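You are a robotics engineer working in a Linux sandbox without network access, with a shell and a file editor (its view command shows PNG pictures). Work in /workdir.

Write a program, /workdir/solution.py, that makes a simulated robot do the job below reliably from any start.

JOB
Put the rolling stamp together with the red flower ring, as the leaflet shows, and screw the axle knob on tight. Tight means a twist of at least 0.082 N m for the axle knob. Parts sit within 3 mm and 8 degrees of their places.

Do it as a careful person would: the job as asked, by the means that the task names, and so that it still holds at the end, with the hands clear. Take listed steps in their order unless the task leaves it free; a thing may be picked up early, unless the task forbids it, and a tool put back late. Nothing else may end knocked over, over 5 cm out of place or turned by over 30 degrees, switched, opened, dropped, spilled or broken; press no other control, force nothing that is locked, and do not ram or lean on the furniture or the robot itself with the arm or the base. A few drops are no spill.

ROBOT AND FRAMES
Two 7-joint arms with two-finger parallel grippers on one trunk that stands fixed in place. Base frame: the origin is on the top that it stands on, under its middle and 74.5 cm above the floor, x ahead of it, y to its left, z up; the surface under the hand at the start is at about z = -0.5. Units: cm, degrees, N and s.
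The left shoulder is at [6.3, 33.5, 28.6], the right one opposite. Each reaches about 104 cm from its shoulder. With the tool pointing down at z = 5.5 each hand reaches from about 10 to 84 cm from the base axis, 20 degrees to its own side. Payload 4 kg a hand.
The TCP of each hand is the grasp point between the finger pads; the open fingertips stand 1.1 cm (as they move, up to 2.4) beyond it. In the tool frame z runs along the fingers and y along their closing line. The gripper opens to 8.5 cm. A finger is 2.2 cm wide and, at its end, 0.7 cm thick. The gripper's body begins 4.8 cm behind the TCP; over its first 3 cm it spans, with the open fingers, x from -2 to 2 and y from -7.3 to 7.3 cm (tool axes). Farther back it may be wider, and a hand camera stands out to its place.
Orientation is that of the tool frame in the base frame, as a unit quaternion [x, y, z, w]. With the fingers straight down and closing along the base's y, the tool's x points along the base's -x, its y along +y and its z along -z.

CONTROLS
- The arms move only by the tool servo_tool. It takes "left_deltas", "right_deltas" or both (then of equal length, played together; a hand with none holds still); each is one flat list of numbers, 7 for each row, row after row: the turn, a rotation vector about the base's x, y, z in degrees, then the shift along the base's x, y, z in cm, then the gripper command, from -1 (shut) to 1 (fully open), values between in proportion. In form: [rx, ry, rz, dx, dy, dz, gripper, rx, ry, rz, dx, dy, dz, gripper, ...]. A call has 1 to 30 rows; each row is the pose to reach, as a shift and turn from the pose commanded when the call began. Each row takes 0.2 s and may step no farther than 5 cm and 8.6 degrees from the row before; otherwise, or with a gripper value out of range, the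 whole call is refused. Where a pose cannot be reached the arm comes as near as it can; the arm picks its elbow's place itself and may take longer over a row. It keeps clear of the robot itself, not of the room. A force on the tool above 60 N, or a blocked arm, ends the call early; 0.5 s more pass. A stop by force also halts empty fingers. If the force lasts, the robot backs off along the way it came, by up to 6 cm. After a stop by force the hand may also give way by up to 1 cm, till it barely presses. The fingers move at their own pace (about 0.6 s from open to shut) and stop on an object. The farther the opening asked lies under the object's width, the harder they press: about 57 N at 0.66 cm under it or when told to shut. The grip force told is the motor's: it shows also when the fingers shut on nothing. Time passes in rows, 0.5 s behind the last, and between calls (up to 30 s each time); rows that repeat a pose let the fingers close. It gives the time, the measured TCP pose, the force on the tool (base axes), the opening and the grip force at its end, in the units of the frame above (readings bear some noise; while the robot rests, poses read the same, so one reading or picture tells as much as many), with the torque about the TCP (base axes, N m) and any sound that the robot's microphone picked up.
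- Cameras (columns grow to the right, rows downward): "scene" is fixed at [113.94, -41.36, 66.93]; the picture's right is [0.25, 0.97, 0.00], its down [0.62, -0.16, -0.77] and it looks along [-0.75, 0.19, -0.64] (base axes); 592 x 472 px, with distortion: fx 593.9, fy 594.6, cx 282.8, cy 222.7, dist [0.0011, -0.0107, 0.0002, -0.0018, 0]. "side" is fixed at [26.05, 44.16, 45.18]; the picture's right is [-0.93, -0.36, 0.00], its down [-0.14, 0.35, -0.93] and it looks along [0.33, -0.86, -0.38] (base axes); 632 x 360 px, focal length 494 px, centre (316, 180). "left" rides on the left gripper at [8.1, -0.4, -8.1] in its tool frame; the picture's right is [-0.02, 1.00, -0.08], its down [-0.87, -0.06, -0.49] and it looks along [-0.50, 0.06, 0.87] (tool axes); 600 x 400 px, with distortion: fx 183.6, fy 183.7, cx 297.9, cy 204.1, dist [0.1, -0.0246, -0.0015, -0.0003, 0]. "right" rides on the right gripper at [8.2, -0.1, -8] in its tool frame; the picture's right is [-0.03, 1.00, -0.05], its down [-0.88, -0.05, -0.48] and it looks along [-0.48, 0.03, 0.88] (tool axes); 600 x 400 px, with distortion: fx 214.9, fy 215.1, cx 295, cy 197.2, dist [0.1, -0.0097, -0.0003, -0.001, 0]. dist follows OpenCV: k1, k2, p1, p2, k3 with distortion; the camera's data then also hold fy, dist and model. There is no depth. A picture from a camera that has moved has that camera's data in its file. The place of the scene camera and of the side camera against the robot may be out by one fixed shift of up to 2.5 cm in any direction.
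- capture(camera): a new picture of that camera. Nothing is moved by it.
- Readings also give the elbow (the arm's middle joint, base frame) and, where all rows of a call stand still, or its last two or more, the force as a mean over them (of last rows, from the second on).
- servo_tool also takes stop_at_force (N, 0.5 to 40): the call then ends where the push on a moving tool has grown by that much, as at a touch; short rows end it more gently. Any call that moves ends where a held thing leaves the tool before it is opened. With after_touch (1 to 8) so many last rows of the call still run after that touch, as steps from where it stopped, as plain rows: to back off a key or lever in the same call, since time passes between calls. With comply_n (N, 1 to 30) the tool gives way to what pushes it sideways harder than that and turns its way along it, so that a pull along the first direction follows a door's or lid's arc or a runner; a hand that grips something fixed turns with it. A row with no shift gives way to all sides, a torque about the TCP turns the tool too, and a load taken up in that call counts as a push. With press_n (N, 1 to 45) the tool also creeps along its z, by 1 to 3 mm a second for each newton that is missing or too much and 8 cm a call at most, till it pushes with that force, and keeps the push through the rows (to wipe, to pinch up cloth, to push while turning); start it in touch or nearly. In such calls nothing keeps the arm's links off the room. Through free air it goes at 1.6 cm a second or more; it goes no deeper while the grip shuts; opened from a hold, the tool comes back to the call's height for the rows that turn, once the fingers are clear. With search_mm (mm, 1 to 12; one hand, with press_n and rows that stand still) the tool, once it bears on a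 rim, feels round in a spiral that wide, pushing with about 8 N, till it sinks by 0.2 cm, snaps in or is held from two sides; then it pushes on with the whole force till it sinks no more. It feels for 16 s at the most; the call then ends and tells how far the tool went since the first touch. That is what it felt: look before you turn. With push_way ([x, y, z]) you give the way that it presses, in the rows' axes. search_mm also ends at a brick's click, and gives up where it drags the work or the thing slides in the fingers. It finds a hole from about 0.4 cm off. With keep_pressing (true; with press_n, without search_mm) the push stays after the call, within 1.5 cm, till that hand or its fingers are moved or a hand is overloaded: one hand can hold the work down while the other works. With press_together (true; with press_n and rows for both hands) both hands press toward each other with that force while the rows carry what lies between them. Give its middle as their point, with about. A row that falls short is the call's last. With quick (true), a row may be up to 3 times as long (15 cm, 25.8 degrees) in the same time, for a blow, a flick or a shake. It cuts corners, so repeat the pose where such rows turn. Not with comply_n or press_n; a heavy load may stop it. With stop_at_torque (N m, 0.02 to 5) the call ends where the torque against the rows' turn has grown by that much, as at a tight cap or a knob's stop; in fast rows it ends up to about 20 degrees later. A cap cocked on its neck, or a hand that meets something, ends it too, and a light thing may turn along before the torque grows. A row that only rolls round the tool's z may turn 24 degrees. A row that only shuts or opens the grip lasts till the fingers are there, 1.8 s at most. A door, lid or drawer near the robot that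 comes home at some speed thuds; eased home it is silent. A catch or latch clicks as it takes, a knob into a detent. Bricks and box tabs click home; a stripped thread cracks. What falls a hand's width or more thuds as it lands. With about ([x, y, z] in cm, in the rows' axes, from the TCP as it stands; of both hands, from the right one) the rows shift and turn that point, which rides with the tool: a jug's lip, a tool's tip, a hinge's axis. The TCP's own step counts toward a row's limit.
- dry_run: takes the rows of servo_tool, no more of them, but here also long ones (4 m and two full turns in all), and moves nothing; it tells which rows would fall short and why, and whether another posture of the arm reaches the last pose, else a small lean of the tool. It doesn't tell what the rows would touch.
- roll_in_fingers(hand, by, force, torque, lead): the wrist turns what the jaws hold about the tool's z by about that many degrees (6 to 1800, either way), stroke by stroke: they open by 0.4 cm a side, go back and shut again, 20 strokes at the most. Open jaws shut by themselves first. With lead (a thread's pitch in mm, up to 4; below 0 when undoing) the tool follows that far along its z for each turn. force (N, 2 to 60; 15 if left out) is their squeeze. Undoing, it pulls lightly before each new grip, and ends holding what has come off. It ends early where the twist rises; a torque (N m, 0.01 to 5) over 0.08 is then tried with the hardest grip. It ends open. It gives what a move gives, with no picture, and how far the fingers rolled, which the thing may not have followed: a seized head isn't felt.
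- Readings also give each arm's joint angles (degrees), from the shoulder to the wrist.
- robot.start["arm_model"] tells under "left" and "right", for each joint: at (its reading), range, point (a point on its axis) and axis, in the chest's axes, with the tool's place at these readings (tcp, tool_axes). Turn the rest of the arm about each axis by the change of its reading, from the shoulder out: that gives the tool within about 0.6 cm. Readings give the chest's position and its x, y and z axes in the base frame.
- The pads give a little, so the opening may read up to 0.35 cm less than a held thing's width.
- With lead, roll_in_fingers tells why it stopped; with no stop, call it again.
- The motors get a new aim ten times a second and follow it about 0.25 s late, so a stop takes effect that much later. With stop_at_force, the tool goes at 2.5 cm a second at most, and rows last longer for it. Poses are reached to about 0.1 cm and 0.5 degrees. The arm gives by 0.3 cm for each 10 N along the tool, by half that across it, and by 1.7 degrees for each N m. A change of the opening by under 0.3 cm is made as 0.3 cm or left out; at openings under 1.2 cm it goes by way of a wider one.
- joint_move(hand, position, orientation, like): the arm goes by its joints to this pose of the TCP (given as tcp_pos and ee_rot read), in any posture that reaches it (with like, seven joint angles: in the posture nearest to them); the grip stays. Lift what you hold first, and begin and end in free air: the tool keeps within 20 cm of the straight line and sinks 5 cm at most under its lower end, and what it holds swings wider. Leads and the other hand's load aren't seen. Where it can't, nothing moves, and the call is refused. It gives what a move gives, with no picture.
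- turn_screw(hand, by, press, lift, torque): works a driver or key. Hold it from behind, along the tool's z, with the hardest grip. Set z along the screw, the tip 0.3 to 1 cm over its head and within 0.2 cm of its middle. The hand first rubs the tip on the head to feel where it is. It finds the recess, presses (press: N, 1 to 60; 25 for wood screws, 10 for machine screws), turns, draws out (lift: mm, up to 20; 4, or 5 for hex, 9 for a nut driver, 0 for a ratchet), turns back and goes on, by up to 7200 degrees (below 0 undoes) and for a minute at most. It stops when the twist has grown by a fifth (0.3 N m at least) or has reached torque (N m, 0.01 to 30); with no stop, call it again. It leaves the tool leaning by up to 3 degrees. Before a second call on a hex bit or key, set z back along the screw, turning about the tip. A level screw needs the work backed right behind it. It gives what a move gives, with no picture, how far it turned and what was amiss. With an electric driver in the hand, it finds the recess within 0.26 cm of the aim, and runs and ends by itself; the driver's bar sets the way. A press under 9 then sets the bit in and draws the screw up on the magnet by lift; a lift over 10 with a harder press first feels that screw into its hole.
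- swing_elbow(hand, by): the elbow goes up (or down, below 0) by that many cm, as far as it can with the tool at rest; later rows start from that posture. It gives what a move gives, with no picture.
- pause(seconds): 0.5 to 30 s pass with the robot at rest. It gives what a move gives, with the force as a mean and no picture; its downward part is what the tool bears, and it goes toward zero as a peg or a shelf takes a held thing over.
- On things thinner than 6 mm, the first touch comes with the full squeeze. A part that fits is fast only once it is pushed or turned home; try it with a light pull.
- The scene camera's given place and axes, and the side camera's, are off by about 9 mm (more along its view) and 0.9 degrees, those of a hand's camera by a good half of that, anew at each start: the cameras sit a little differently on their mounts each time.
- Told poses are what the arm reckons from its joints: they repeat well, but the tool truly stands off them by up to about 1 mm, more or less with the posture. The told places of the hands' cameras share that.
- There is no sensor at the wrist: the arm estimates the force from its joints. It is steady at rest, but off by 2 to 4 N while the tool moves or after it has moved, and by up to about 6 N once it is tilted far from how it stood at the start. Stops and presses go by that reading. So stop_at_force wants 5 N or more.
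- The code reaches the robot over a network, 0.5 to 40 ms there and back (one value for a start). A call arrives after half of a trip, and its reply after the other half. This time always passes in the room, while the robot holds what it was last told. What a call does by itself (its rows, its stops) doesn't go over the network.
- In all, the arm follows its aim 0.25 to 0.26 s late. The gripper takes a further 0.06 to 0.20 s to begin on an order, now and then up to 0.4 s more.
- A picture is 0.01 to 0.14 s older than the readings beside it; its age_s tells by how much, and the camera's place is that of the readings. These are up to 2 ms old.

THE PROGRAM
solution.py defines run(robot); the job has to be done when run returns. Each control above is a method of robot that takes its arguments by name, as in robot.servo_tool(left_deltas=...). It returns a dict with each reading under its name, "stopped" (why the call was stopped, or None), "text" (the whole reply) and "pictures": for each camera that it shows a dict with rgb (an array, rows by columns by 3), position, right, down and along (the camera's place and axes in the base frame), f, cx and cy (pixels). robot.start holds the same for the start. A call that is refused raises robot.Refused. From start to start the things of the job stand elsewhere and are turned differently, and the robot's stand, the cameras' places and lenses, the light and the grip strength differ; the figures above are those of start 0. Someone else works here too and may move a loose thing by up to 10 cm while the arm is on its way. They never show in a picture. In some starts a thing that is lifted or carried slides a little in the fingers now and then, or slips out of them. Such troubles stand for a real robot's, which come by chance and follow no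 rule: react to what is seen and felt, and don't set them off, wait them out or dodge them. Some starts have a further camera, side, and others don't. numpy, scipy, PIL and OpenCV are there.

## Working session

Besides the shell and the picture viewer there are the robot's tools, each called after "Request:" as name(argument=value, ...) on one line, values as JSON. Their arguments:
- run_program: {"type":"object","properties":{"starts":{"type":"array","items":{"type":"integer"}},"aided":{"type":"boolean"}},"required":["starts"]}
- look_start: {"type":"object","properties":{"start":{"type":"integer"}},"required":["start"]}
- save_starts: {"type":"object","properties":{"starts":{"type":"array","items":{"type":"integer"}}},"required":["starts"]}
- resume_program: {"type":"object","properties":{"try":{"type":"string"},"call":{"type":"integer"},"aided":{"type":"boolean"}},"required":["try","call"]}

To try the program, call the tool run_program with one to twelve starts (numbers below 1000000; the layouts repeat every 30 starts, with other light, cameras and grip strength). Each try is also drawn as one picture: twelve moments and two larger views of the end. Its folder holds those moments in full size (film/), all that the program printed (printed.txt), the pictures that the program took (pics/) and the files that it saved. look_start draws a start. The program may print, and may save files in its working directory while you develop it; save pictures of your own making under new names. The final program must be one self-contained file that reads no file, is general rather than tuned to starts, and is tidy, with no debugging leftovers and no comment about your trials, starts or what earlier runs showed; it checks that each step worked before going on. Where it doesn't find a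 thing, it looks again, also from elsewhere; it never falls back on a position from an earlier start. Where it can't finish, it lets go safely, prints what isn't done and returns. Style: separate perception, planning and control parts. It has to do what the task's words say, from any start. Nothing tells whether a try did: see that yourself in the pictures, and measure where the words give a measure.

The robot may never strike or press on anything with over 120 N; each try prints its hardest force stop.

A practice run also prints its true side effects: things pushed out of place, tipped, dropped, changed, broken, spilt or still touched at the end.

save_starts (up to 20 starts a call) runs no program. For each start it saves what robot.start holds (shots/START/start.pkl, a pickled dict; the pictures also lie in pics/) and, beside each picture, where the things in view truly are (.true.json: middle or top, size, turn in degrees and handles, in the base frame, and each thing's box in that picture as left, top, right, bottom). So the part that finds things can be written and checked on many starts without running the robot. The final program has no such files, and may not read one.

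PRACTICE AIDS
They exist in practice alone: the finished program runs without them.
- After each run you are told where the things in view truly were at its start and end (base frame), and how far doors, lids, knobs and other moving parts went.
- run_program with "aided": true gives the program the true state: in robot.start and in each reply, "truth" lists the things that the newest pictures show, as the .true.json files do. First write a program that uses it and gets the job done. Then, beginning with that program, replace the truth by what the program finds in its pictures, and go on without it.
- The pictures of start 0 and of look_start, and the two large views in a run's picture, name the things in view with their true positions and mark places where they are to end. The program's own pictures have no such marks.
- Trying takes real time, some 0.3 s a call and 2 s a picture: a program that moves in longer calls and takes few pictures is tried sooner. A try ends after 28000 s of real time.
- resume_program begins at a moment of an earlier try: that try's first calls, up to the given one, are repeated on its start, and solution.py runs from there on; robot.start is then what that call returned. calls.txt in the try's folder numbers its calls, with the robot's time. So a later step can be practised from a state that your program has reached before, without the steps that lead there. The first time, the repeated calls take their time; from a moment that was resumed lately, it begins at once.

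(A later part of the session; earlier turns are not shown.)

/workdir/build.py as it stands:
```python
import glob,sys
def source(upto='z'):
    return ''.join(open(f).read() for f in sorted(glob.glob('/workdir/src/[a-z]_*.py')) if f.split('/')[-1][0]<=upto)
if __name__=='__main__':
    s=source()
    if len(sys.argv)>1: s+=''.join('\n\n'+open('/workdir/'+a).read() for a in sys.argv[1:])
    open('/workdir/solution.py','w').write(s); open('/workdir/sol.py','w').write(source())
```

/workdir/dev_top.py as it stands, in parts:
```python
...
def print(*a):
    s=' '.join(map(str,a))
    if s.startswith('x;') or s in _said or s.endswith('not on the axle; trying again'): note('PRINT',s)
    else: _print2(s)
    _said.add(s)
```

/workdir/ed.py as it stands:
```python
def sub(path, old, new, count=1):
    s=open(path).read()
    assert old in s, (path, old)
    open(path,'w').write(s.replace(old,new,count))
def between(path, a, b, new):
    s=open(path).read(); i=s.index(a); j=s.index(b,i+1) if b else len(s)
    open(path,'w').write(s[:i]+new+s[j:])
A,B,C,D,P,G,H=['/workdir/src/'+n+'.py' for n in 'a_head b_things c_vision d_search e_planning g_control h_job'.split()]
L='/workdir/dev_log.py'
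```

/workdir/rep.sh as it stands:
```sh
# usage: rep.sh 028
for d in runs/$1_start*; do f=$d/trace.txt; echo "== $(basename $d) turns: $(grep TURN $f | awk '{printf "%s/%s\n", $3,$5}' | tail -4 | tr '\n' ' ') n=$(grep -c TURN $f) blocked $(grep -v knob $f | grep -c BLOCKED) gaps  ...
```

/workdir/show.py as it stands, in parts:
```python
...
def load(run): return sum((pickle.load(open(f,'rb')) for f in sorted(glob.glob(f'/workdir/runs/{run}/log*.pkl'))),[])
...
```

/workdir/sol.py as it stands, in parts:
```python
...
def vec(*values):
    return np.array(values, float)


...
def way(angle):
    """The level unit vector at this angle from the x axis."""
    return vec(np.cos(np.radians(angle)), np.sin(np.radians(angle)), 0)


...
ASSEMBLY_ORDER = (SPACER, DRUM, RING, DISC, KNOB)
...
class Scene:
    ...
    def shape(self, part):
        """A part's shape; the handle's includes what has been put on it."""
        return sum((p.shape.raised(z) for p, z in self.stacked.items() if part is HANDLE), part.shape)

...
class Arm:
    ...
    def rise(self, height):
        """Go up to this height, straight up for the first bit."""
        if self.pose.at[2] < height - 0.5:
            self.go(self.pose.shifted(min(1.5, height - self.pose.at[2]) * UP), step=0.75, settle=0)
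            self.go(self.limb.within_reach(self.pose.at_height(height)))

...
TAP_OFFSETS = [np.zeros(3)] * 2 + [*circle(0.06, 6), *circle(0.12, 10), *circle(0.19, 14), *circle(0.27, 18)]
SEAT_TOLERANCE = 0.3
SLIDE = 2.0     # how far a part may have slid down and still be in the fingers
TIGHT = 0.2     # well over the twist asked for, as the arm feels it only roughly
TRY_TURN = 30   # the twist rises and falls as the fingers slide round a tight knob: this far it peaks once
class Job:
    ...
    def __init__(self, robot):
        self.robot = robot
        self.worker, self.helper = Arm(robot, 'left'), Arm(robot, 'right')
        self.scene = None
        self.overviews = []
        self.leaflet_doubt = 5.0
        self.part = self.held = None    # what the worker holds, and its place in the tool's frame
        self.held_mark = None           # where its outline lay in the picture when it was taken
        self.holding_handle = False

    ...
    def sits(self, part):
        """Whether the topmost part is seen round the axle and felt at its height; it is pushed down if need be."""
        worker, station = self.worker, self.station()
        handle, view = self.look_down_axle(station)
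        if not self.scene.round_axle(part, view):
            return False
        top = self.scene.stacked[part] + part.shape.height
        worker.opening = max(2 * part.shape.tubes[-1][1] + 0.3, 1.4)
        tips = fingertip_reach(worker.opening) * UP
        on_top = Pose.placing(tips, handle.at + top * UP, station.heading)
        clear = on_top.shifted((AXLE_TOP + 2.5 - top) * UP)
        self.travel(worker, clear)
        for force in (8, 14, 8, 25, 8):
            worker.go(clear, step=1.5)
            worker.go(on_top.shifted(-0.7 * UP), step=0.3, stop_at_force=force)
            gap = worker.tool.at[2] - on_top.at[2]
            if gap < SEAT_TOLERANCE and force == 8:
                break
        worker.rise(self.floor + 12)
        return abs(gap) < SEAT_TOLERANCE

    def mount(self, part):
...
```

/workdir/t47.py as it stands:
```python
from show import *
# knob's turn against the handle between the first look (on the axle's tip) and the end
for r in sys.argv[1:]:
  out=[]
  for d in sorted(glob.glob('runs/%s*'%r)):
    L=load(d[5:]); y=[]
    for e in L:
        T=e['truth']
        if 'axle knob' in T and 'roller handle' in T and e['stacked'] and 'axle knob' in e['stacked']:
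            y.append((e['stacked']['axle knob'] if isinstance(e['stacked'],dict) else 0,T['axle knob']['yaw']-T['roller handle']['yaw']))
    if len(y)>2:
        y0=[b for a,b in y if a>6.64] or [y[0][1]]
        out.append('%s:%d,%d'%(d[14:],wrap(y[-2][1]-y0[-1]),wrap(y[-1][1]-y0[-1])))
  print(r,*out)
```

View /workdir/v/a.png

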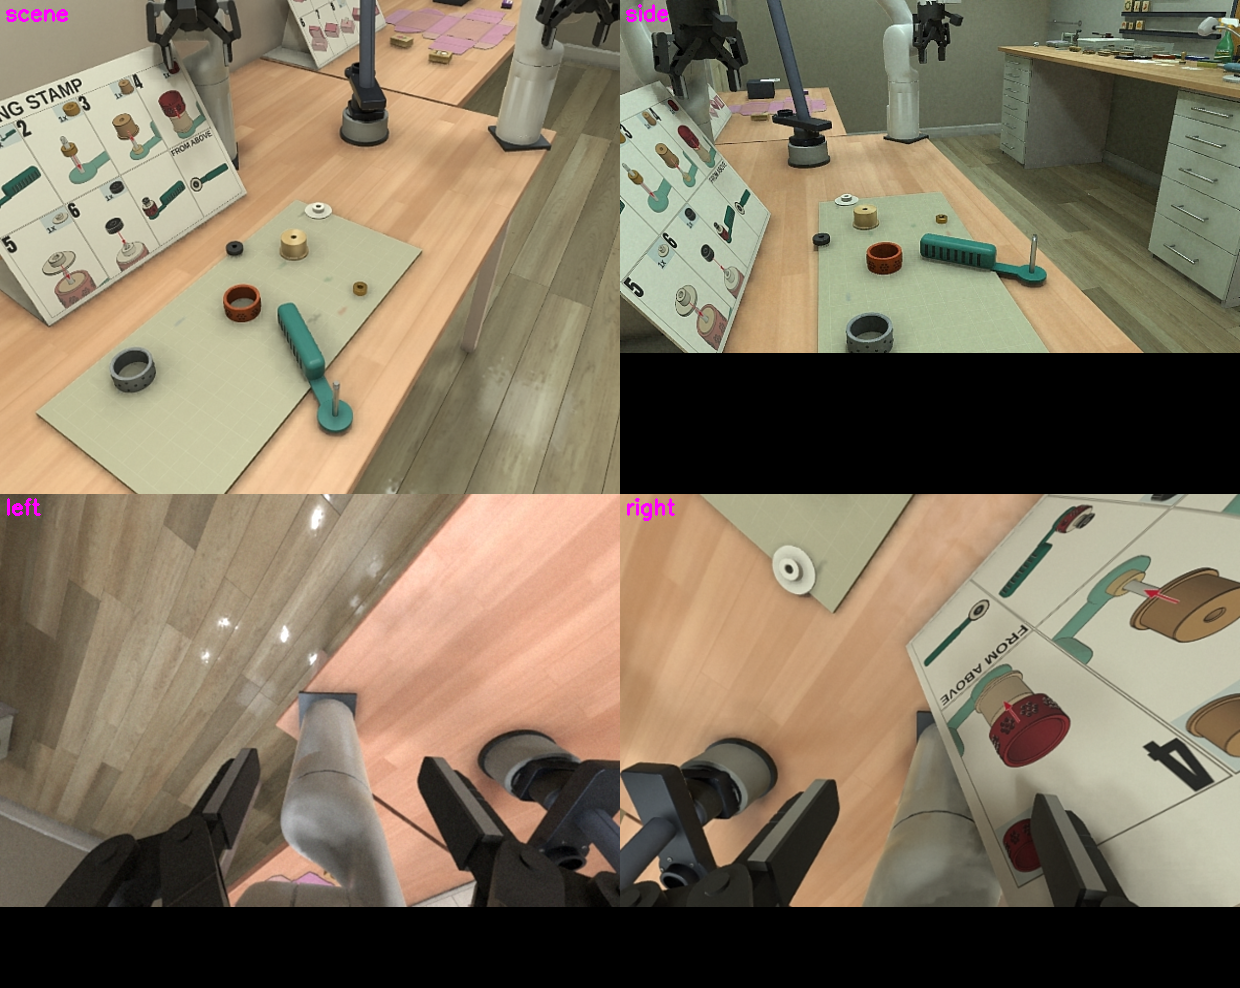

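Request:
run_program(starts=[202,398,400,592,411,564,414,384,303,313,323,334], aided=true)

```text
start 202: the program ran to its end; ended at 672 s after 360 calls; force stops 0; side effects: none; picture: runs/052_start202/film.png
truly, at the start (base frame, cm): roller handle middle [64.4, -23.9, 3.1], turned 134.0 degrees; spacer middle [51.3, -4.3, 0.3], turned -63.0 degrees; roller drum middle [80.1, -27.3, 1.3], turned -179.0 degrees; flower ring middle [66.3, -15.0, 1.1], turned -3.0 degrees; side disc middle [38.3, -1.5, -0.3], turned 115.0 degrees; axle knob middle [52.7, -7.4, 0.4], turned 23.0 degrees; rolling stamp leaflet middle [35.5, -44.8, 12.3], turned 156.0 degrees; project board middle [61.1, -25.7, -0.6], turned 144.0 degrees
truly, at the end (base frame, cm): roller handle middle [64.3, -23.8, 3.1], turned 133.0 degrees; spacer middle [69.5, -29.4, 0.8], turned -156.0 degrees; roller drum middle [69.5, -29.4, 2.8], turned -166.0 degrees; flower ring middle [69.5, -29.4, 3.0], turned 3.0 degrees; side disc middle [69.5, -29.4, 5.0], turned 90.0 degrees; axle knob middle [69.5, -29.5, 6.3], turned 10.0 degrees; rolling stamp leaflet middle [35.5, -44.8, 12.3], turned 156.0 degrees
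the flower ring has slid in the fingers; trying again
the fingers did not get hold of the side disc; trying again
The stamp is put together and its axle knob is tight.
calls 360 pics 59 clock 671.9 real 1552

start 398: the program ran to its end; ended at 643 s after 355 calls; force stops 0; side effects: none; picture: runs/052_start398/film.png
truly, at the start (base frame, cm): roller handle middle [79.3, -29.4, 3.5], turned 153.0 degrees; spacer middle [45.9, -32.3, 0.7], turned 49.0 degrees; roller drum middle [74.0, -42.5, 1.7], turned 10.0 degrees; flower ring middle [56.3, -11.2, 1.5], turned 159.0 degrees; side disc middle [49.6, -21.4, 0.8], turned -139.0 degrees; axle knob middle [34.3, -10.4, 0.8], turned 91.0 degrees; rolling stamp leaflet middle [41.3, -51.4, 12.8], turned 134.0 degrees; project board middle [54.8, -25.2, -0.2], turned 142.0 degrees
truly, at the end (base frame, cm): roller handle middle [66.6, -27.9, 3.5], turned 152.0 degrees; spacer middle [73.3, -31.5, 1.2], turned 68.0 degrees; roller drum middle [73.4, -31.6, 3.2], turned 59.0 degrees; flower ring middle [73.3, -31.6, 3.4], turned 172.0 degrees; side disc middle [73.3, -31.6, 5.4], turned -128.0 degrees; axle knob middle [73.3, -31.5, 6.7], turned 78.0 degrees; rolling stamp leaflet middle [41.3, -51.4, 12.8], turned 134.0 degrees
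the right hand did not arrive (stopped in row 6 (right hand): the held thing left the tool; the commanded pose is now the measured one); trying again
the drum is not on the axle; trying again
the right hand did not arrive (stopped in row 5 (right hand): the held thing left the tool; the commanded pose is now the measured one); trying again
the drum is not on the axle; trying again
the flower ring has slid in the fingers; trying again
the flower ring has slid in the fingers; trying again
The stamp is put together and its axle knob is tight.
calls 355 pics 68 clock 643.2 real 1337

start 400: the program ran to its end; ended at 502 s after 258 calls; force stops 0; side effects: none; picture: runs/052_start400/film.png
truly, at the start (base frame, cm): roller handle middle [46.0, -15.2, 3.3], turned 22.0 degrees; spacer middle [65.6, -30.7, 0.5], turned 28.0 degrees; roller drum middle [65.1, -20.9, 1.5], turned -79.0 degrees; flower ring middle [45.2, -34.1, 1.3], turned -94.0 degrees; side disc middle [30.6, -22.3, 0.6], turned 168.0 degrees; axle knob middle [71.1, -37.7, 0.6], turned 122.0 degrees; rolling stamp leaflet middle [32.3, -48.9, 12.6], turned 134.0 degrees; project board middle [53.5, -27.2, -0.4], turned 140.0 degrees
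truly, at the end (base frame, cm): roller handle middle [44.1, -15.2, 3.3], turned 36.0 degrees; spacer middle [37.9, -19.7, 1.0], turned -7.0 degrees; roller drum middle [37.9, -19.7, 3.0], turned -132.0 degrees; flower ring middle [37.9, -19.8, 3.2], turned -127.0 degrees; side disc middle [37.9, -19.7, 5.2], turned 169.0 degrees; axle knob middle [37.9, -19.7, 6.5], turned 100.0 degrees; rolling stamp leaflet middle [32.3, -48.9, 12.6], turned 134.0 degrees
The stamp is put together and its axle knob is tight.
calls 258 pics 46 clock 501.5 real 1097

start 592: the program ran to its end; ended at 533 s after 278 calls; force stops 0; side effects: none; picture: runs/052_start592/film.png
truly, at the start (base frame, cm): roller handle middle [64.4, -23.9, 3.1], turned 134.0 degrees; spacer middle [51.3, -4.3, 0.3], turned -63.0 degrees; roller drum middle [80.1, -27.3, 1.3], turned -179.0 degrees; flower ring middle [66.3, -15.0, 1.1], turned -3.0 degrees; side disc middle [38.3, -1.5, -0.3], turned 115.0 degrees; axle knob middle [52.7, -7.4, 0.4], turned 23.0 degrees; rolling stamp leaflet middle [35.5, -44.8, 12.3], turned 156.0 degrees; project board middle [61.1, -25.7, -0.6], turned 144.0 degrees
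truly, at the end (base frame, cm): roller handle middle [64.4, -24.0, 3.1], turned 133.0 degrees; spacer middle [69.6, -29.6, 0.8], turned -144.0 degrees; roller drum middle [69.6, -29.6, 2.8], turned -166.0 degrees; flower ring middle [69.6, -29.5, 3.0], turned -2.0 degrees; side disc middle [69.6, -29.6, 5.0], turned 89.0 degrees; axle knob middle [69.6, -29.5, 6.3], turned 15.0 degrees; rolling stamp leaflet middle [35.5, -44.8, 12.3], turned 156.0 degrees
The stamp is put together and its axle knob is tight.
calls 278 pics 47 clock 532.5 real 1215

start 411: the program ran to its end; ended at 531 s after 273 calls; force stops 0; side effects: none; picture: runs/052_start411/film.png
truly, at the start (base frame, cm): roller handle middle [63.4, -19.8, 3.3], turned -165.0 degrees; spacer middle [49.7, -10.6, 0.4], turned 68.0 degrees; roller drum middle [39.1, -19.6, 1.5], turned 25.0 degrees; flower ring middle [51.3, -28.4, 1.2], turned -4.0 degrees; side disc middle [28.5, -14.2, 0.5], turned 67.0 degrees; axle knob middle [38.0, -29.4, 0.6], turned 139.0 degrees; rolling stamp leaflet middle [29.1, -48.3, 12.5], turned 136.0 degrees; project board middle [53.3, -26.2, -0.4], turned 139.0 degrees
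truly, at the end (base frame, cm): roller handle middle [60.7, -22.5, 3.3], turned 151.0 degrees; spacer middle [67.4, -26.2, 0.9], turned 62.0 degrees; roller drum middle [67.4, -26.2, 3.0], turned 35.0 degrees; flower ring middle [67.5, -26.2, 3.1], turned 11.0 degrees; side disc middle [67.4, -26.2, 5.1], turned 104.0 degrees; axle knob middle [67.4, -26.2, 6.5], turned 158.0 degrees; rolling stamp leaflet middle [30.7, -48.0, 12.5], turned 133.0 degrees; project board middle [53.3, -26.2, -0.4], turned 139.0 degrees; dot ring middle [61.5, -42.7, 1.2], turned 139.0 degrees
The stamp is put together and its axle knob is tight.
calls 273 pics 46 clock 530.7 real 1257

start 564: the program ran to its end; ended at 525 s after 267 calls; force stops 0; side effects: none; picture: runs/052_start564/film.png
truly, at the start (base frame, cm): roller handle middle [62.0, -36.2, 3.1], turned -155.0 degrees; spacer middle [69.1, -38.5, 0.3], turned 158.0 degrees; roller drum middle [74.0, -43.4, 1.3], turned -19.0 degrees; flower ring middle [51.2, -15.9, 1.1], turned 11.0 degrees; side disc middle [40.6, -37.4, 0.4], turned 42.0 degrees; axle knob middle [36.5, -8.2, 0.4], turned 119.0 degrees; rolling stamp leaflet middle [28.4, -52.4, 12.3], turned 129.0 degrees; dot ring middle [55.5, -48.5, 1.1], turned 132.0 degrees; project board middle [49.4, -31.2, -0.6], turned 132.0 degrees
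truly, at the end (base frame, cm): roller handle middle [55.5, -31.7, 3.1], turned 174.0 degrees; spacer middle [63.2, -32.4, 0.8], turned -142.0 degrees; roller drum middle [63.2, -32.4, 2.8], turned 35.0 degrees; flower ring middle [63.2, -32.3, 3.0], turned 35.0 degrees; side disc middle [63.1, -32.4, 5.0], turned 95.0 degrees; axle knob middle [63.1, -32.5, 6.3], turned 129.0 degrees; rolling stamp leaflet middle [28.4, -52.4, 12.3], turned 129.0 degrees; dot ring middle [55.5, -48.4, 1.1], turned 132.0 degrees
The stamp is put together and its axle knob is tight.
calls 267 pics 46 clock 524.6 real 1229

start 414: the program ran to its end; ended at 519 s after 267 calls; force stops 0; side effects: none; picture: runs/052_start414/film.png
truly, at the start (base frame, cm): roller handle middle [62.0, -36.2, 3.1], turned -155.0 degrees; spacer middle [69.1, -38.5, 0.3], turned 158.0 degrees; roller drum middle [74.0, -43.4, 1.3], turned -19.0 degrees; flower ring middle [51.2, -15.9, 1.1], turned 11.0 degrees; side disc middle [40.6, -37.4, 0.4], turned 42.0 degrees; axle knob middle [36.5, -8.2, 0.4], turned 119.0 degrees; rolling stamp leaflet middle [28.4, -52.4, 12.3], turned 129.0 degrees; dot ring middle [55.5, -48.5, 1.1], turned 132.0 degrees; project board middle [49.4, -31.2, -0.6], turned 132.0 degrees
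truly, at the end (base frame, cm): roller handle middle [56.0, -32.3, 3.1], turned 174.0 degrees; spacer middle [63.6, -33.1, 0.8], turned -147.0 degrees; roller drum middle [63.6, -33.1, 2.8], turned 33.0 degrees; flower ring middle [63.6, -33.1, 3.0], turned 33.0 degrees; side disc middle [63.6, -33.1, 5.0], turned 92.0 degrees; axle knob middle [63.6, -33.1, 6.3], turned 129.0 degrees; rolling stamp leaflet middle [28.4, -52.4, 12.3], turned 129.0 degrees; dot ring middle [55.5, -48.5, 1.1], turned 132.0 degrees
The stamp is put together and its axle knob is tight.
calls 267 pics 46 clock 518.7 real 1173

start 384: the program ran to its end; ended at 543 s after 277 calls; force stops 0; side effects: none; picture: runs/052_start384/film.png
truly, at the start (base frame, cm): roller handle middle [62.0, -36.2, 3.1], turned -155.0 degrees; spacer middle [69.1, -38.5, 0.3], turned 158.0 degrees; roller drum middle [74.0, -43.4, 1.3], turned -19.0 degrees; flower ring middle [51.2, -15.9, 1.1], turned 11.0 degrees; side disc middle [40.6, -37.4, 0.4], turned 42.0 degrees; axle knob middle [36.5, -8.2, 0.4], turned 119.0 degrees; rolling stamp leaflet middle [28.4, -52.4, 12.3], turned 129.0 degrees; dot ring middle [55.5, -48.5, 1.1], turned 132.0 degrees; project board middle [49.4, -31.2, -0.6], turned 132.0 degrees
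truly, at the end (base frame, cm): roller handle middle [56.1, -32.3, 3.1], turned 173.0 degrees; spacer middle [63.7, -33.3, 0.8], turned -149.0 degrees; roller drum middle [63.7, -33.3, 2.8], turned 31.0 degrees; flower ring middle [63.8, -33.3, 3.0], turned 31.0 degrees; side disc middle [63.7, -33.3, 5.0], turned 92.0 degrees; axle knob middle [63.7, -33.2, 6.3], turned 123.0 degrees; rolling stamp leaflet middle [28.4, -52.4, 12.3], turned 129.0 degrees; dot ring middle [55.5, -48.5, 1.1], turned 132.0 degrees
The stamp is put together and its axle knob is tight.
calls 277 pics 46 clock 542.6 real 1268

start 303: the program ran to its end; ended at 544 s after 293 calls; force stops 0; side effects: none; picture: runs/052_start303/film.png
truly, at the start (base frame, cm): roller handle middle [40.8, 49.2, 3.2], turned -108.0 degrees; spacer middle [52.5, 39.4, 0.4], turned 163.0 degrees; roller drum middle [53.2, 59.1, 1.4], turned 58.0 degrees; flower ring middle [16.4, 38.3, 1.2], turned -14.0 degrees; side disc middle [28.0, 31.7, 0.5], turned 61.0 degrees; axle knob middle [19.2, 45.8, 0.5], turned 59.0 degrees; project board middle [42.4, 47.7, -0.5], turned -151.0 degrees; dot ring middle [60.7, 49.7, 1.2], turned -151.0 degrees; rolling stamp leaflet middle [63.0, 23.2, 12.4], turned -147.0 degrees
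truly, at the end (base frame, cm): roller handle middle [41.0, 49.1, 3.2], turned -110.0 degrees; spacer middle [43.7, 56.3, 0.9], turned 171.0 degrees; roller drum middle [43.7, 56.3, 2.9], turned 44.0 degrees; flower ring middle [43.7, 56.3, 3.1], turned -10.0 degrees; side disc middle [43.7, 56.3, 5.1], turned 81.0 degrees; axle knob middle [43.6, 56.3, 6.4], turned 35.0 degrees; project board middle [42.4, 47.7, -0.5], turned -151.0 degrees; dot ring middle [60.7, 49.7, 1.2], turned -151.0 degrees; rolling stamp leaflet middle [63.0, 23.2, 12.4], turned -147.0 degrees
The stamp is put together and its axle knob is tight.
calls 293 pics 54 clock 543.7 real 1216

start 313: the program ran to its end; ended at 528 s after 275 calls; force stops 0; side effects: none; picture: runs/052_start313/film.png
truly, at the start (base frame, cm): roller handle middle [25.4, 51.2, 3.9], turned -147.0 degrees; spacer middle [60.8, 63.5, 1.0], turned -123.0 degrees; roller drum middle [32.5, 41.1, 2.1], turned -97.0 degrees; flower ring middle [43.1, 34.8, 1.9], turned -48.0 degrees; side disc middle [22.3, 40.2, 1.1], turned 91.0 degrees; axle knob middle [32.3, 29.9, 1.2], turned -4.0 degrees; rolling stamp leaflet middle [55.5, 15.4, 13.1], turned -150.0 degrees; dot ring middle [58.6, 47.6, 1.9], turned -153.0 degrees; project board middle [40.2, 46.0, 0.2], turned -153.0 degrees
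truly, at the end (base frame, cm): roller handle middle [46.0, 51.0, 3.9], turned -115.0 degrees; spacer middle [49.2, 57.9, 1.5], turned -134.0 degrees; roller drum middle [49.2, 58.0, 3.6], turned -54.0 degrees; flower ring middle [49.2, 58.0, 3.8], turned -39.0 degrees; side disc middle [49.2, 58.0, 5.7], turned 86.0 degrees; axle knob middle [49.2, 58.0, 7.1], turned 86.0 degrees; project board middle [40.3, 46.0, 0.2], turned -153.0 degrees; dot ring middle [58.6, 47.6, 1.9], turned -153.0 degrees; rolling stamp leaflet middle [55.5, 15.4, 13.1], turned -150.0 degrees
The stamp is put together and its axle knob is tight.
calls 275 pics 49 clock 527.9 real 1217

start 323: the program ran to its end; ended at 565 s after 307 calls; force stops 0; side effects: none; picture: runs/052_start323/film.png
truly, at the start (base frame, cm): roller handle middle [46.7, 45.0, 3.4], turned 99.0 degrees; spacer middle [50.5, 52.1, 0.5], turned 18.0 degrees; roller drum middle [27.3, 38.9, 1.6], turned 88.0 degrees; flower ring middle [61.8, 62.6, 1.3], turned -36.0 degrees; side disc middle [55.5, 35.9, 0.6], turned -66.0 degrees; axle knob middle [21.1, 30.0, 0.7], turned 90.0 degrees; rolling stamp leaflet middle [64.5, 16.4, 12.6], turned -157.0 degrees; project board middle [45.6, 40.3, -0.3], turned -150.0 degrees; dot ring middle [63.8, 42.8, 1.3], turned -150.0 degrees
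truly, at the end (base frame, cm): roller handle middle [42.9, 30.3, 3.4], turned -128.0 degrees; roller drum middle [47.6, 36.3, 3.1], turned 99.0 degrees; flower ring middle [47.6, 36.4, 3.2], turned -67.0 degrees; side disc middle [47.6, 36.3, 5.2], turned -75.0 degrees; axle knob middle [47.6, 36.4, 6.5], turned 109.0 degrees; project board middle [45.6, 40.3, -0.3], turned -150.0 degrees; dot ring middle [63.8, 42.8, 1.3], turned -150.0 degrees
The stamp is put together and its axle knob is tight.
calls 307 pics 53 clock 565.1 real 1228

start 334: the program ran to its end; ended at 576 s after 316 calls; force stops 0; side effects: none; picture: runs/052_start334/film.png
truly, at the start (base frame, cm): roller handle middle [48.3, 15.3, 3.5], turned -176.0 degrees; spacer middle [53.3, 23.3, 0.6], turned 145.0 degrees; roller drum middle [21.9, 28.4, 1.7], turned 31.0 degrees; flower ring middle [68.6, 26.9, 1.4], turned -12.0 degrees; side disc middle [25.9, 12.1, 0.7], turned 44.0 degrees; axle knob middle [23.1, 16.9, 0.8], turned -38.0 degrees; rolling stamp leaflet middle [51.7, -4.0, 12.7], turned -174.0 degrees; project board middle [44.6, 24.8, -0.2], turned -169.0 degrees; dot ring middle [62.6, 21.3, 1.4], turned -169.0 degrees
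truly, at the end (base frame, cm): roller handle middle [48.2, 15.2, 3.5], turned -177.0 degrees; spacer middle [55.9, 15.6, 1.1], turned 60.0 degrees; roller drum middle [55.9, 15.5, 3.2], turned 11.0 degrees; flower ring middle [55.9, 15.6, 3.3], turned -52.0 degrees; side disc middle [55.9, 15.6, 5.3], turned 91.0 degrees; axle knob middle [55.9, 15.6, 6.7], turned -24.0 degrees; rolling stamp leaflet middle [51.7, -4.0, 12.7], turned -174.0 degrees; project board middle [44.6, 24.8, -0.2], turned -169.0 degrees
the left hand did not arrive (stopped in row 6 (left hand): the held thing left the tool; the commanded pose is now the measured one); trying again
the spacer is not on the axle; trying again
the axle knob has slid in the fingers; trying again
The stamp is put together and its axle knob is tight.
calls 316 pics 62 clock 576.1 real 1219
```

```bash
cd /workdir && export OMP_NUM_THREADS=1 && bash rep.sh 052; python t47.py 052; python - <<'EOF'
from show import *
L=load('052_start323')
for e in L:
    T=e['truth']
    if 'spacer' in T and 'roller handle' in T and e['stacked']:
        h=T['roller handle']; ax=vec(*h['centre'])-7.65*way(h['yaw'])
        print(e['n'],(vec(*T['spacer']['centre'])-ax)[:2].round(1),round(T['spacer']['foot_top_z'][0]-h['foot_top_z'][0],1),end=' | ')
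print()
L=load('052_start411'); last=None
for e in L:
    t=e['truth'].get('rolling stamp leaflet')
    if t and (t['centre'],t['yaw'])!=last:
        last=t['centre'],t['yaw']; print(e['n'],last,e['h'],e['r']['right_tcp_pos'],e['r']['right_joint angles'],e['stack'][-3:])
EOF
grep -E "TAP|PRINT|SITS" runs/052_start202/trace.txt | cut -c1-90 | head -60
```

```text
== 052_start202 turns: 1/5.85 0/5.85 0/5.85 1/5.85  n=22 blocked 0 gaps 0.02 0.01 0.01 0.01 -0.02 0.04  minelbow 44.12 lifts 17 0
== 052_start303 turns: 0/5.99 0/5.94 1/5.89 1/5.89  n=16 blocked 0 gaps -0.03 -0.01 0.02 -0.03 -0.04 -0.03  minelbow 47.1 lifts 2 0
== 052_start313 turns: 0/5.97 0/5.92 1/5.90 1/5.89  n=16 blocked 0 gaps -0.02 -0.03 -0.00 -0.04 -0.06 -0.01  minelbow 44.6 lifts 3 0
== 052_start323 turns: 1/5.88 0/5.87 1/5.86 1/5.86  n=18 blocked 0 gaps 0.18 0.16 0.20 0.16 0.16 0.22  minelbow 49.41 lifts 2 0
== 052_start334 turns: 0/5.97 0/5.92 1/5.89 1/5.89  n=16 blocked 0 gaps 0.05 0.04 0.08 0.04 0.05 0.06  minelbow 49.9 lifts 7 0
== 052_start384 turns: 0/5.97 0/5.92 1/5.87 1/5.87  n=16 blocked 1 gaps -0.00 0.01 0.05 0.02 0.02 0.02  minelbow 42.99 lifts 9 0
== 052_start398 turns: 0/5.97 0/5.92 1/5.87 1/5.87  n=16 blocked 0 gaps -0.11 -0.71 -0.75 -0.13 -0.10 -0.12 -0.12 -0.13  minelbow 43.29 lifts 8 0
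== 052_start400 turns: 0/5.97 0/5.92 1/5.88 1/5.88  n=16 blocked 0 gaps 0.01 0.04 0.03 0.01 0.01 0.04  minelbow 45.2 lifts 1 0
== 052_start411 turns: 0/5.97 0/5.92 1/5.90 1/5.90  n=16 blocked 0 gaps -0.18 -0.19 -0.15 -0.18 -0.19 -0.20  minelbow 47.99 lifts 14 0
== 052_start414 turns: 0/5.97 0/5.92 1/5.90 1/5.90  n=16 blocked 0 gaps 0.04 0.04 0.03 0.00 0.04 0.03  minelbow 41.68 lifts 9 0
== 052_start564 turns: 0/5.97 0/5.92 1/5.90 1/5.90  n=16 blocked 0 gaps 0.04 0.04 0.07 0.04 0.01 0.04  minelbow 42.89 lifts 10 0
== 052_start592 turns: 0/5.97 0/5.92 1/5.90 1/5.90  n=16 blocked 0 gaps 0.03 0.03 0.05 0.02 -0.00 0.02  minelbow 44.3 lifts 15 0
052 202:0,-1 303:2,5 313:2,8 323:1,6 334:3,6 384:1,4 398:0,5 400:6,3 411:4,4 414:5,6 564:2,7 592:7,3
61 [ 0.1 -0. ] 0.5 | 68 [ 0.1 -0. ] 0.5 | 70 [ 0.1 -0. ] 0.5 | 74 [ 0.1 -0. ] 0.5 | 81 [ 0.1 -0. ] 0.5 | 83 [ 0.1 -0. ] 0.5 | 87 [ 0.1 -0. ] 0.5 | 89 [ 0.1 -0. ] 0.5 | 91 [ 0.1 -0. ] 0.5 | 99 [-0. -0.] 0.5 | 106 [-0. -0.] 0.5 | 108 [-0. -0.] 0.5 | 115 [-0. -0.] 0.5 | 117 [-0. -0.] 0.5 | 119 [-0. -0.] 0.5 | 133 [-0. -0.] 0.5 | 140 [-0. -0.] 0.5 | 142 [-0. -0.] 0.5 | 146 [-0. -0.] 0.5 | 148 [-0. -0.] 0.5 | 150 [-0. -0.] 0.5 | 158 [-0. -0.] 0.5 | 165 [-0. -0.] 0.5 | 167 [-0. -0.] 0.5 | 171 [-0. -0.] 0.5 | 178 [-0. -0.] 0.5 | 180 [-0. -0.] 0.5 | 184 [-0. -0.] 0.5 | 186 [-0. -0.] 0.5 | 188 [-0. -0.] 0.5 | 194 [0.1 0. ] 0.5 | 201 [-0.   0.1] 0.5 | 206 [0.1 0. ] 0.5 | 273 [ 0.1 -0. ] 0.5 | 287 [ 0.1 -0. ] 0.5 | 301 [ 0.1 -0. ] 0.5 | 
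7 ([29.1, -48.3, 12.5], 136.0) left [36.85, -32.62, 34.0] [0.7, -0.2, 0.5, 100.6, -0.3, 79.4, -0.1] ['_run_module_as_main', '_run_code', 'find_table']
13 ([30.7, -48.0, 12.5], 133.0) right [28.88, -10.48, 14.36] [68.8, 13.2, 7.5, 132.8, 33.7, 32.0, -100.0] ['survey', 'look_round', 'look_from']
   TAP spacer ok [0.024 0.029 6.14 ] [ 0.7 -0.5  0.5]
   SITS spacer True
   TAP drum ok [0.008 0.049 6.02 ] [0.7 0.6 0.9]
   SITS drum True
PRINT the flower ring has slid in the fingers; trying again
   TAP flower ring ok [-0.041 -0.006  4.064] [ 1.4  0.5 -0.8]
   SITS flower ring True
PRINT the fingers did not get hold of the side disc; trying again
   TAP side disc ok [-0.028 -0.077  6.11 ] [1.2 0.4 0.5]
   SITS side disc True
   TAP axle knob ok [ 0.024 -0.015  6.6  ] [-0.3  0.5  3.7]
   SITS axle knob True
   SITS axle knob True
PRINT The stamp is put together and its axle knob is tight.
```

```bash
cd /workdir && python - <<'EOF'
import glob,re,numpy as np
G=[]
for f in sorted(glob.glob('runs/0[345]*/trace.txt')):
    g=[float(x) for x in re.findall(r'PRESS gap (\S+)',open(f).read())]
    g=[x for x in g if abs(x)<0.45]
    if len(g)>=5: G.append((np.median(g),g[0]-np.median(g),f.split('/')[1]))
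print(len(G)); G.sort(); print([(round(a,2),c) for a,b,c in G[:5]+G[-5:]]); print(np.std([g[0] for g in G]), np.abs([g[1] for g in G]).max())
EOF
grep -B2 "TURN" runs/052_start202/trace.txt | grep -v '^--' | tail -24 | sed -E 's/.*\] (T .*)/\1/' | cut -c1-70 | paste - - -; grep -B8 "did not get hold" runs/052_start202/trace.txt | cut -c1-170
```

```text
111
[(np.float64(-0.18), '052_start411'), (np.float64(-0.18), '033_start99'), (np.float64(-0.15), '041_start102'), (np.float64(-0.14), '035_start99'), (np.float64(-0.12), '052_start398'), (np.float64(0.06), '040_start155'), (np.float64(0.08), '039_start139'), (np.float64(0.09), '045_start162'), (np.float64(0.15), '036_start115'), (np.float64(0.17), '052_start323')]
0.051346411964120306 0.04
T -0.01 el 52.09 w 2.72 16.1 stopped in row 16 (right hand): the torqu	T 0.02 el 52.09 w 3.76 0.1  	   TURN twist 1 height 5.89
T 0.29 el 52.01 w 2.76 23.0  	T 0.16 el 51.99 w 3.76 0.1  	   TURN twist 0 height 5.88
T 0.27 el 51.91 w 2.76 17.4  	T 0.09 el 51.91 w 3.8 0.0  	   TURN twist 0 height 5.85
T 0.24 el 51.01 w 2.76 21.2  	T 0.13 el 51.01 w 3.76 0.0  	   TURN twist 0 height 5.85
T 0.14 el 52.01 w 2.76 16.9  	T -0.06 el 51.99 w 3.8 0.1  	   TURN twist 1 height 5.85
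T 0.26 el 52.01 w 2.76 21.7  	T 0.16 el 51.99 w 3.76 0.0  	   TURN twist 0 height 5.85
T 0.32 el 52.0 w 2.76 16.6  	T 0.13 el 52.0 w 3.8 0.0  	   TURN twist 0 height 5.85
T 0.36 el 50.99 w 2.76 21.5  	T 0.07 el 50.99 w 3.76 0.1  	   TURN twist 1 height 5.85
145 pic ['take_upright', 'take', 'locate', 'look_from']
   measure side disc (array([38.2 , -1.55, -0.96]), 0, array([-0.1 , -0.05, -0.06]))
146 r t 259.5 ['take_upright', 'take'] [38.11, -1.43, 3.41] F [-0.2, 0.2, 0.3] T -0.05 el 60.39 w 3.83 0.1  
147 r t 261.2 ['take_upright', 'take'] [38.14, -1.47, 1.96] F [0.8, 0.5, 1.9] T -0.09 el 59.49 w 3.83 0.0  
148 r t 262.5 ['close_on', 'set_jaws'] [38.13, -1.47, 1.96] F [0.9, 0.5, 2.0] T -0.09 el 59.49 w 1.76 0.1  
149 r t 264.0 ['release', 'set_jaws'] [38.13, -1.47, 1.95] F [0.8, 0.5, 1.9] T -0.09 el 59.49 w 2.83 0.1  
150 r t 264.9 ['release', 'rise'] [38.16, -1.44, 3.46] F [1.0, -0.2, -0.8] T -0.07 el 60.4 w 2.83 0.0  
151 r t 266.2 ['release', 'rise'] [38.15, -1.46, 11.74] F [0.0, -0.2, -0.7] T 0.12 el 64.21 w 2.83 0.0  
PRINT the fingers did not get hold of the side disc; trying again
```

```bash
cd /workdir && cat > e.py <<'EOF'
from ed import *
sub(H, 'SEAT_TOLERANCE = 0.3\n', 'SEAT_TOLERANCE = 0.3\nHEIGHT_DOUBT = 0.2  # of heights that have been seen but not yet felt\n')
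sub(H, '''        self.leaflet_doubt = 5.0
''', '''        self.leaflet_doubt = 5.0
        self.height_error = 0.0         # how much higher than seen the first part is felt
''')
sub(H, '''        top = self.scene.stacked[part] + part.shape.height
''', '''        first = part is ASSEMBLY_ORDER[0]
        tolerance = SEAT_TOLERANCE + first * HEIGHT_DOUBT
        top = self.scene.stacked[part] + part.shape.height + self.height_error
''')
sub(H, '''            if gap < SEAT_TOLERANCE and force == 8:
                break
        worker.rise(self.floor + 12)
        return abs(gap) < SEAT_TOLERANCE
''', '''            if gap < tolerance and force == 8:
                break
        worker.rise(self.floor + 12)
        if first and abs(gap) < tolerance:
            self.height_error = gap
        return abs(gap) < tolerance
''')
EOF
python e.py && python build.py && awk 'length>120 {print FILENAME": "FNR}' src/*.py; md5sum solution.py; cp -r src src_053; python - <<'EOF'
import glob,json,collections,pickle
C=collections.Counter()
for f in glob.glob('shots/*/pics/*.true.json'):
    j=json.load(open(f)); j=j if isinstance(j,list) else j.get('things',j.get('truth'))
    for t in j: C[t['name'],int(t.get('tilt',0)//15*15)]+=1
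print(sorted(C.items()))
import sol
EOF
sed -n '/^SURVEY/,/^class Job/p;/    def sits/,/    def mount/p' solution.py
```

```text
a3c871380377ea03ecc58303823bacb4  solution.py
[(('axle knob', 0), 636), (('dot ring', 0), 512), (('flower ring', 0), 636), (('project board', 0), 624), (('roller drum', 0), 636), (('roller handle', 0), 636), (('rolling stamp leaflet', 0), 628), (('side disc', 0), 624), (('side disc', 15), 12), (('spacer', 0), 620), (('spacer', 15), 16)]
SURVEY = (  # where along the board to look, and the swing and tilt of the hand for it
    (22, -50, 20), (22, 50, -10), (8, 70, 0), (8, 0, 30), (-8, 0, -20), (-8, -70, 0), (-22, -40, -10), (-22, 50, 20))
TAP_OFFSETS = [np.zeros(3)] * 2 + [*circle(0.06, 6), *circle(0.12, 10), *circle(0.19, 14), *circle(0.27, 18)]
SEAT_TOLERANCE = 0.3
HEIGHT_DOUBT = 0.2  # of heights that have been seen but not yet felt
SLIDE = 2.0     # how far a part may have slid down and still be in the fingers
TIGHT = 0.2     # well over the twist asked for, as the arm feels it only roughly
TRY_TURN = 30   # the twist rises and falls as the fingers slide round a tight knob: this far it peaks once


class Job:
    def sits(self, part):
        """Whether the topmost part is seen round the axle and felt at its height; it is pushed down if need be."""
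        worker, station = self.worker, self.station()
        handle, view = self.look_down_axle(station)
        if not self.scene.round_axle(part, view):
            return False
        first = part is ASSEMBLY_ORDER[0]
        tolerance = SEAT_TOLERANCE + first * HEIGHT_DOUBT
        top = self.scene.stacked[part] + part.shape.height + self.height_error
        worker.opening = max(2 * part.shape.tubes[-1][1] + 0.3, 1.4)
        tips = fingertip_reach(worker.opening) * UP
        on_top = Pose.placing(tips, handle.at + top * UP, station.heading)
        clear = on_top.shifted((AXLE_TOP + 2.5 - top) * UP)
        self.travel(worker, clear)
        for force in (8, 14, 8, 25, 8):
            worker.go(clear, step=1.5)
            worker.go(on_top.shifted(-0.7 * UP), step=0.3, stop_at_force=force)
            gap = worker.tool.at[2] - on_top.at[2]
            if gap < tolerance and force == 8:
                break
        worker.rise(self.floor + 12)
        if first and abs(gap) < tolerance:
            self.height_error = gap
        return abs(gap) < tolerance

    def mount(self, part):
```

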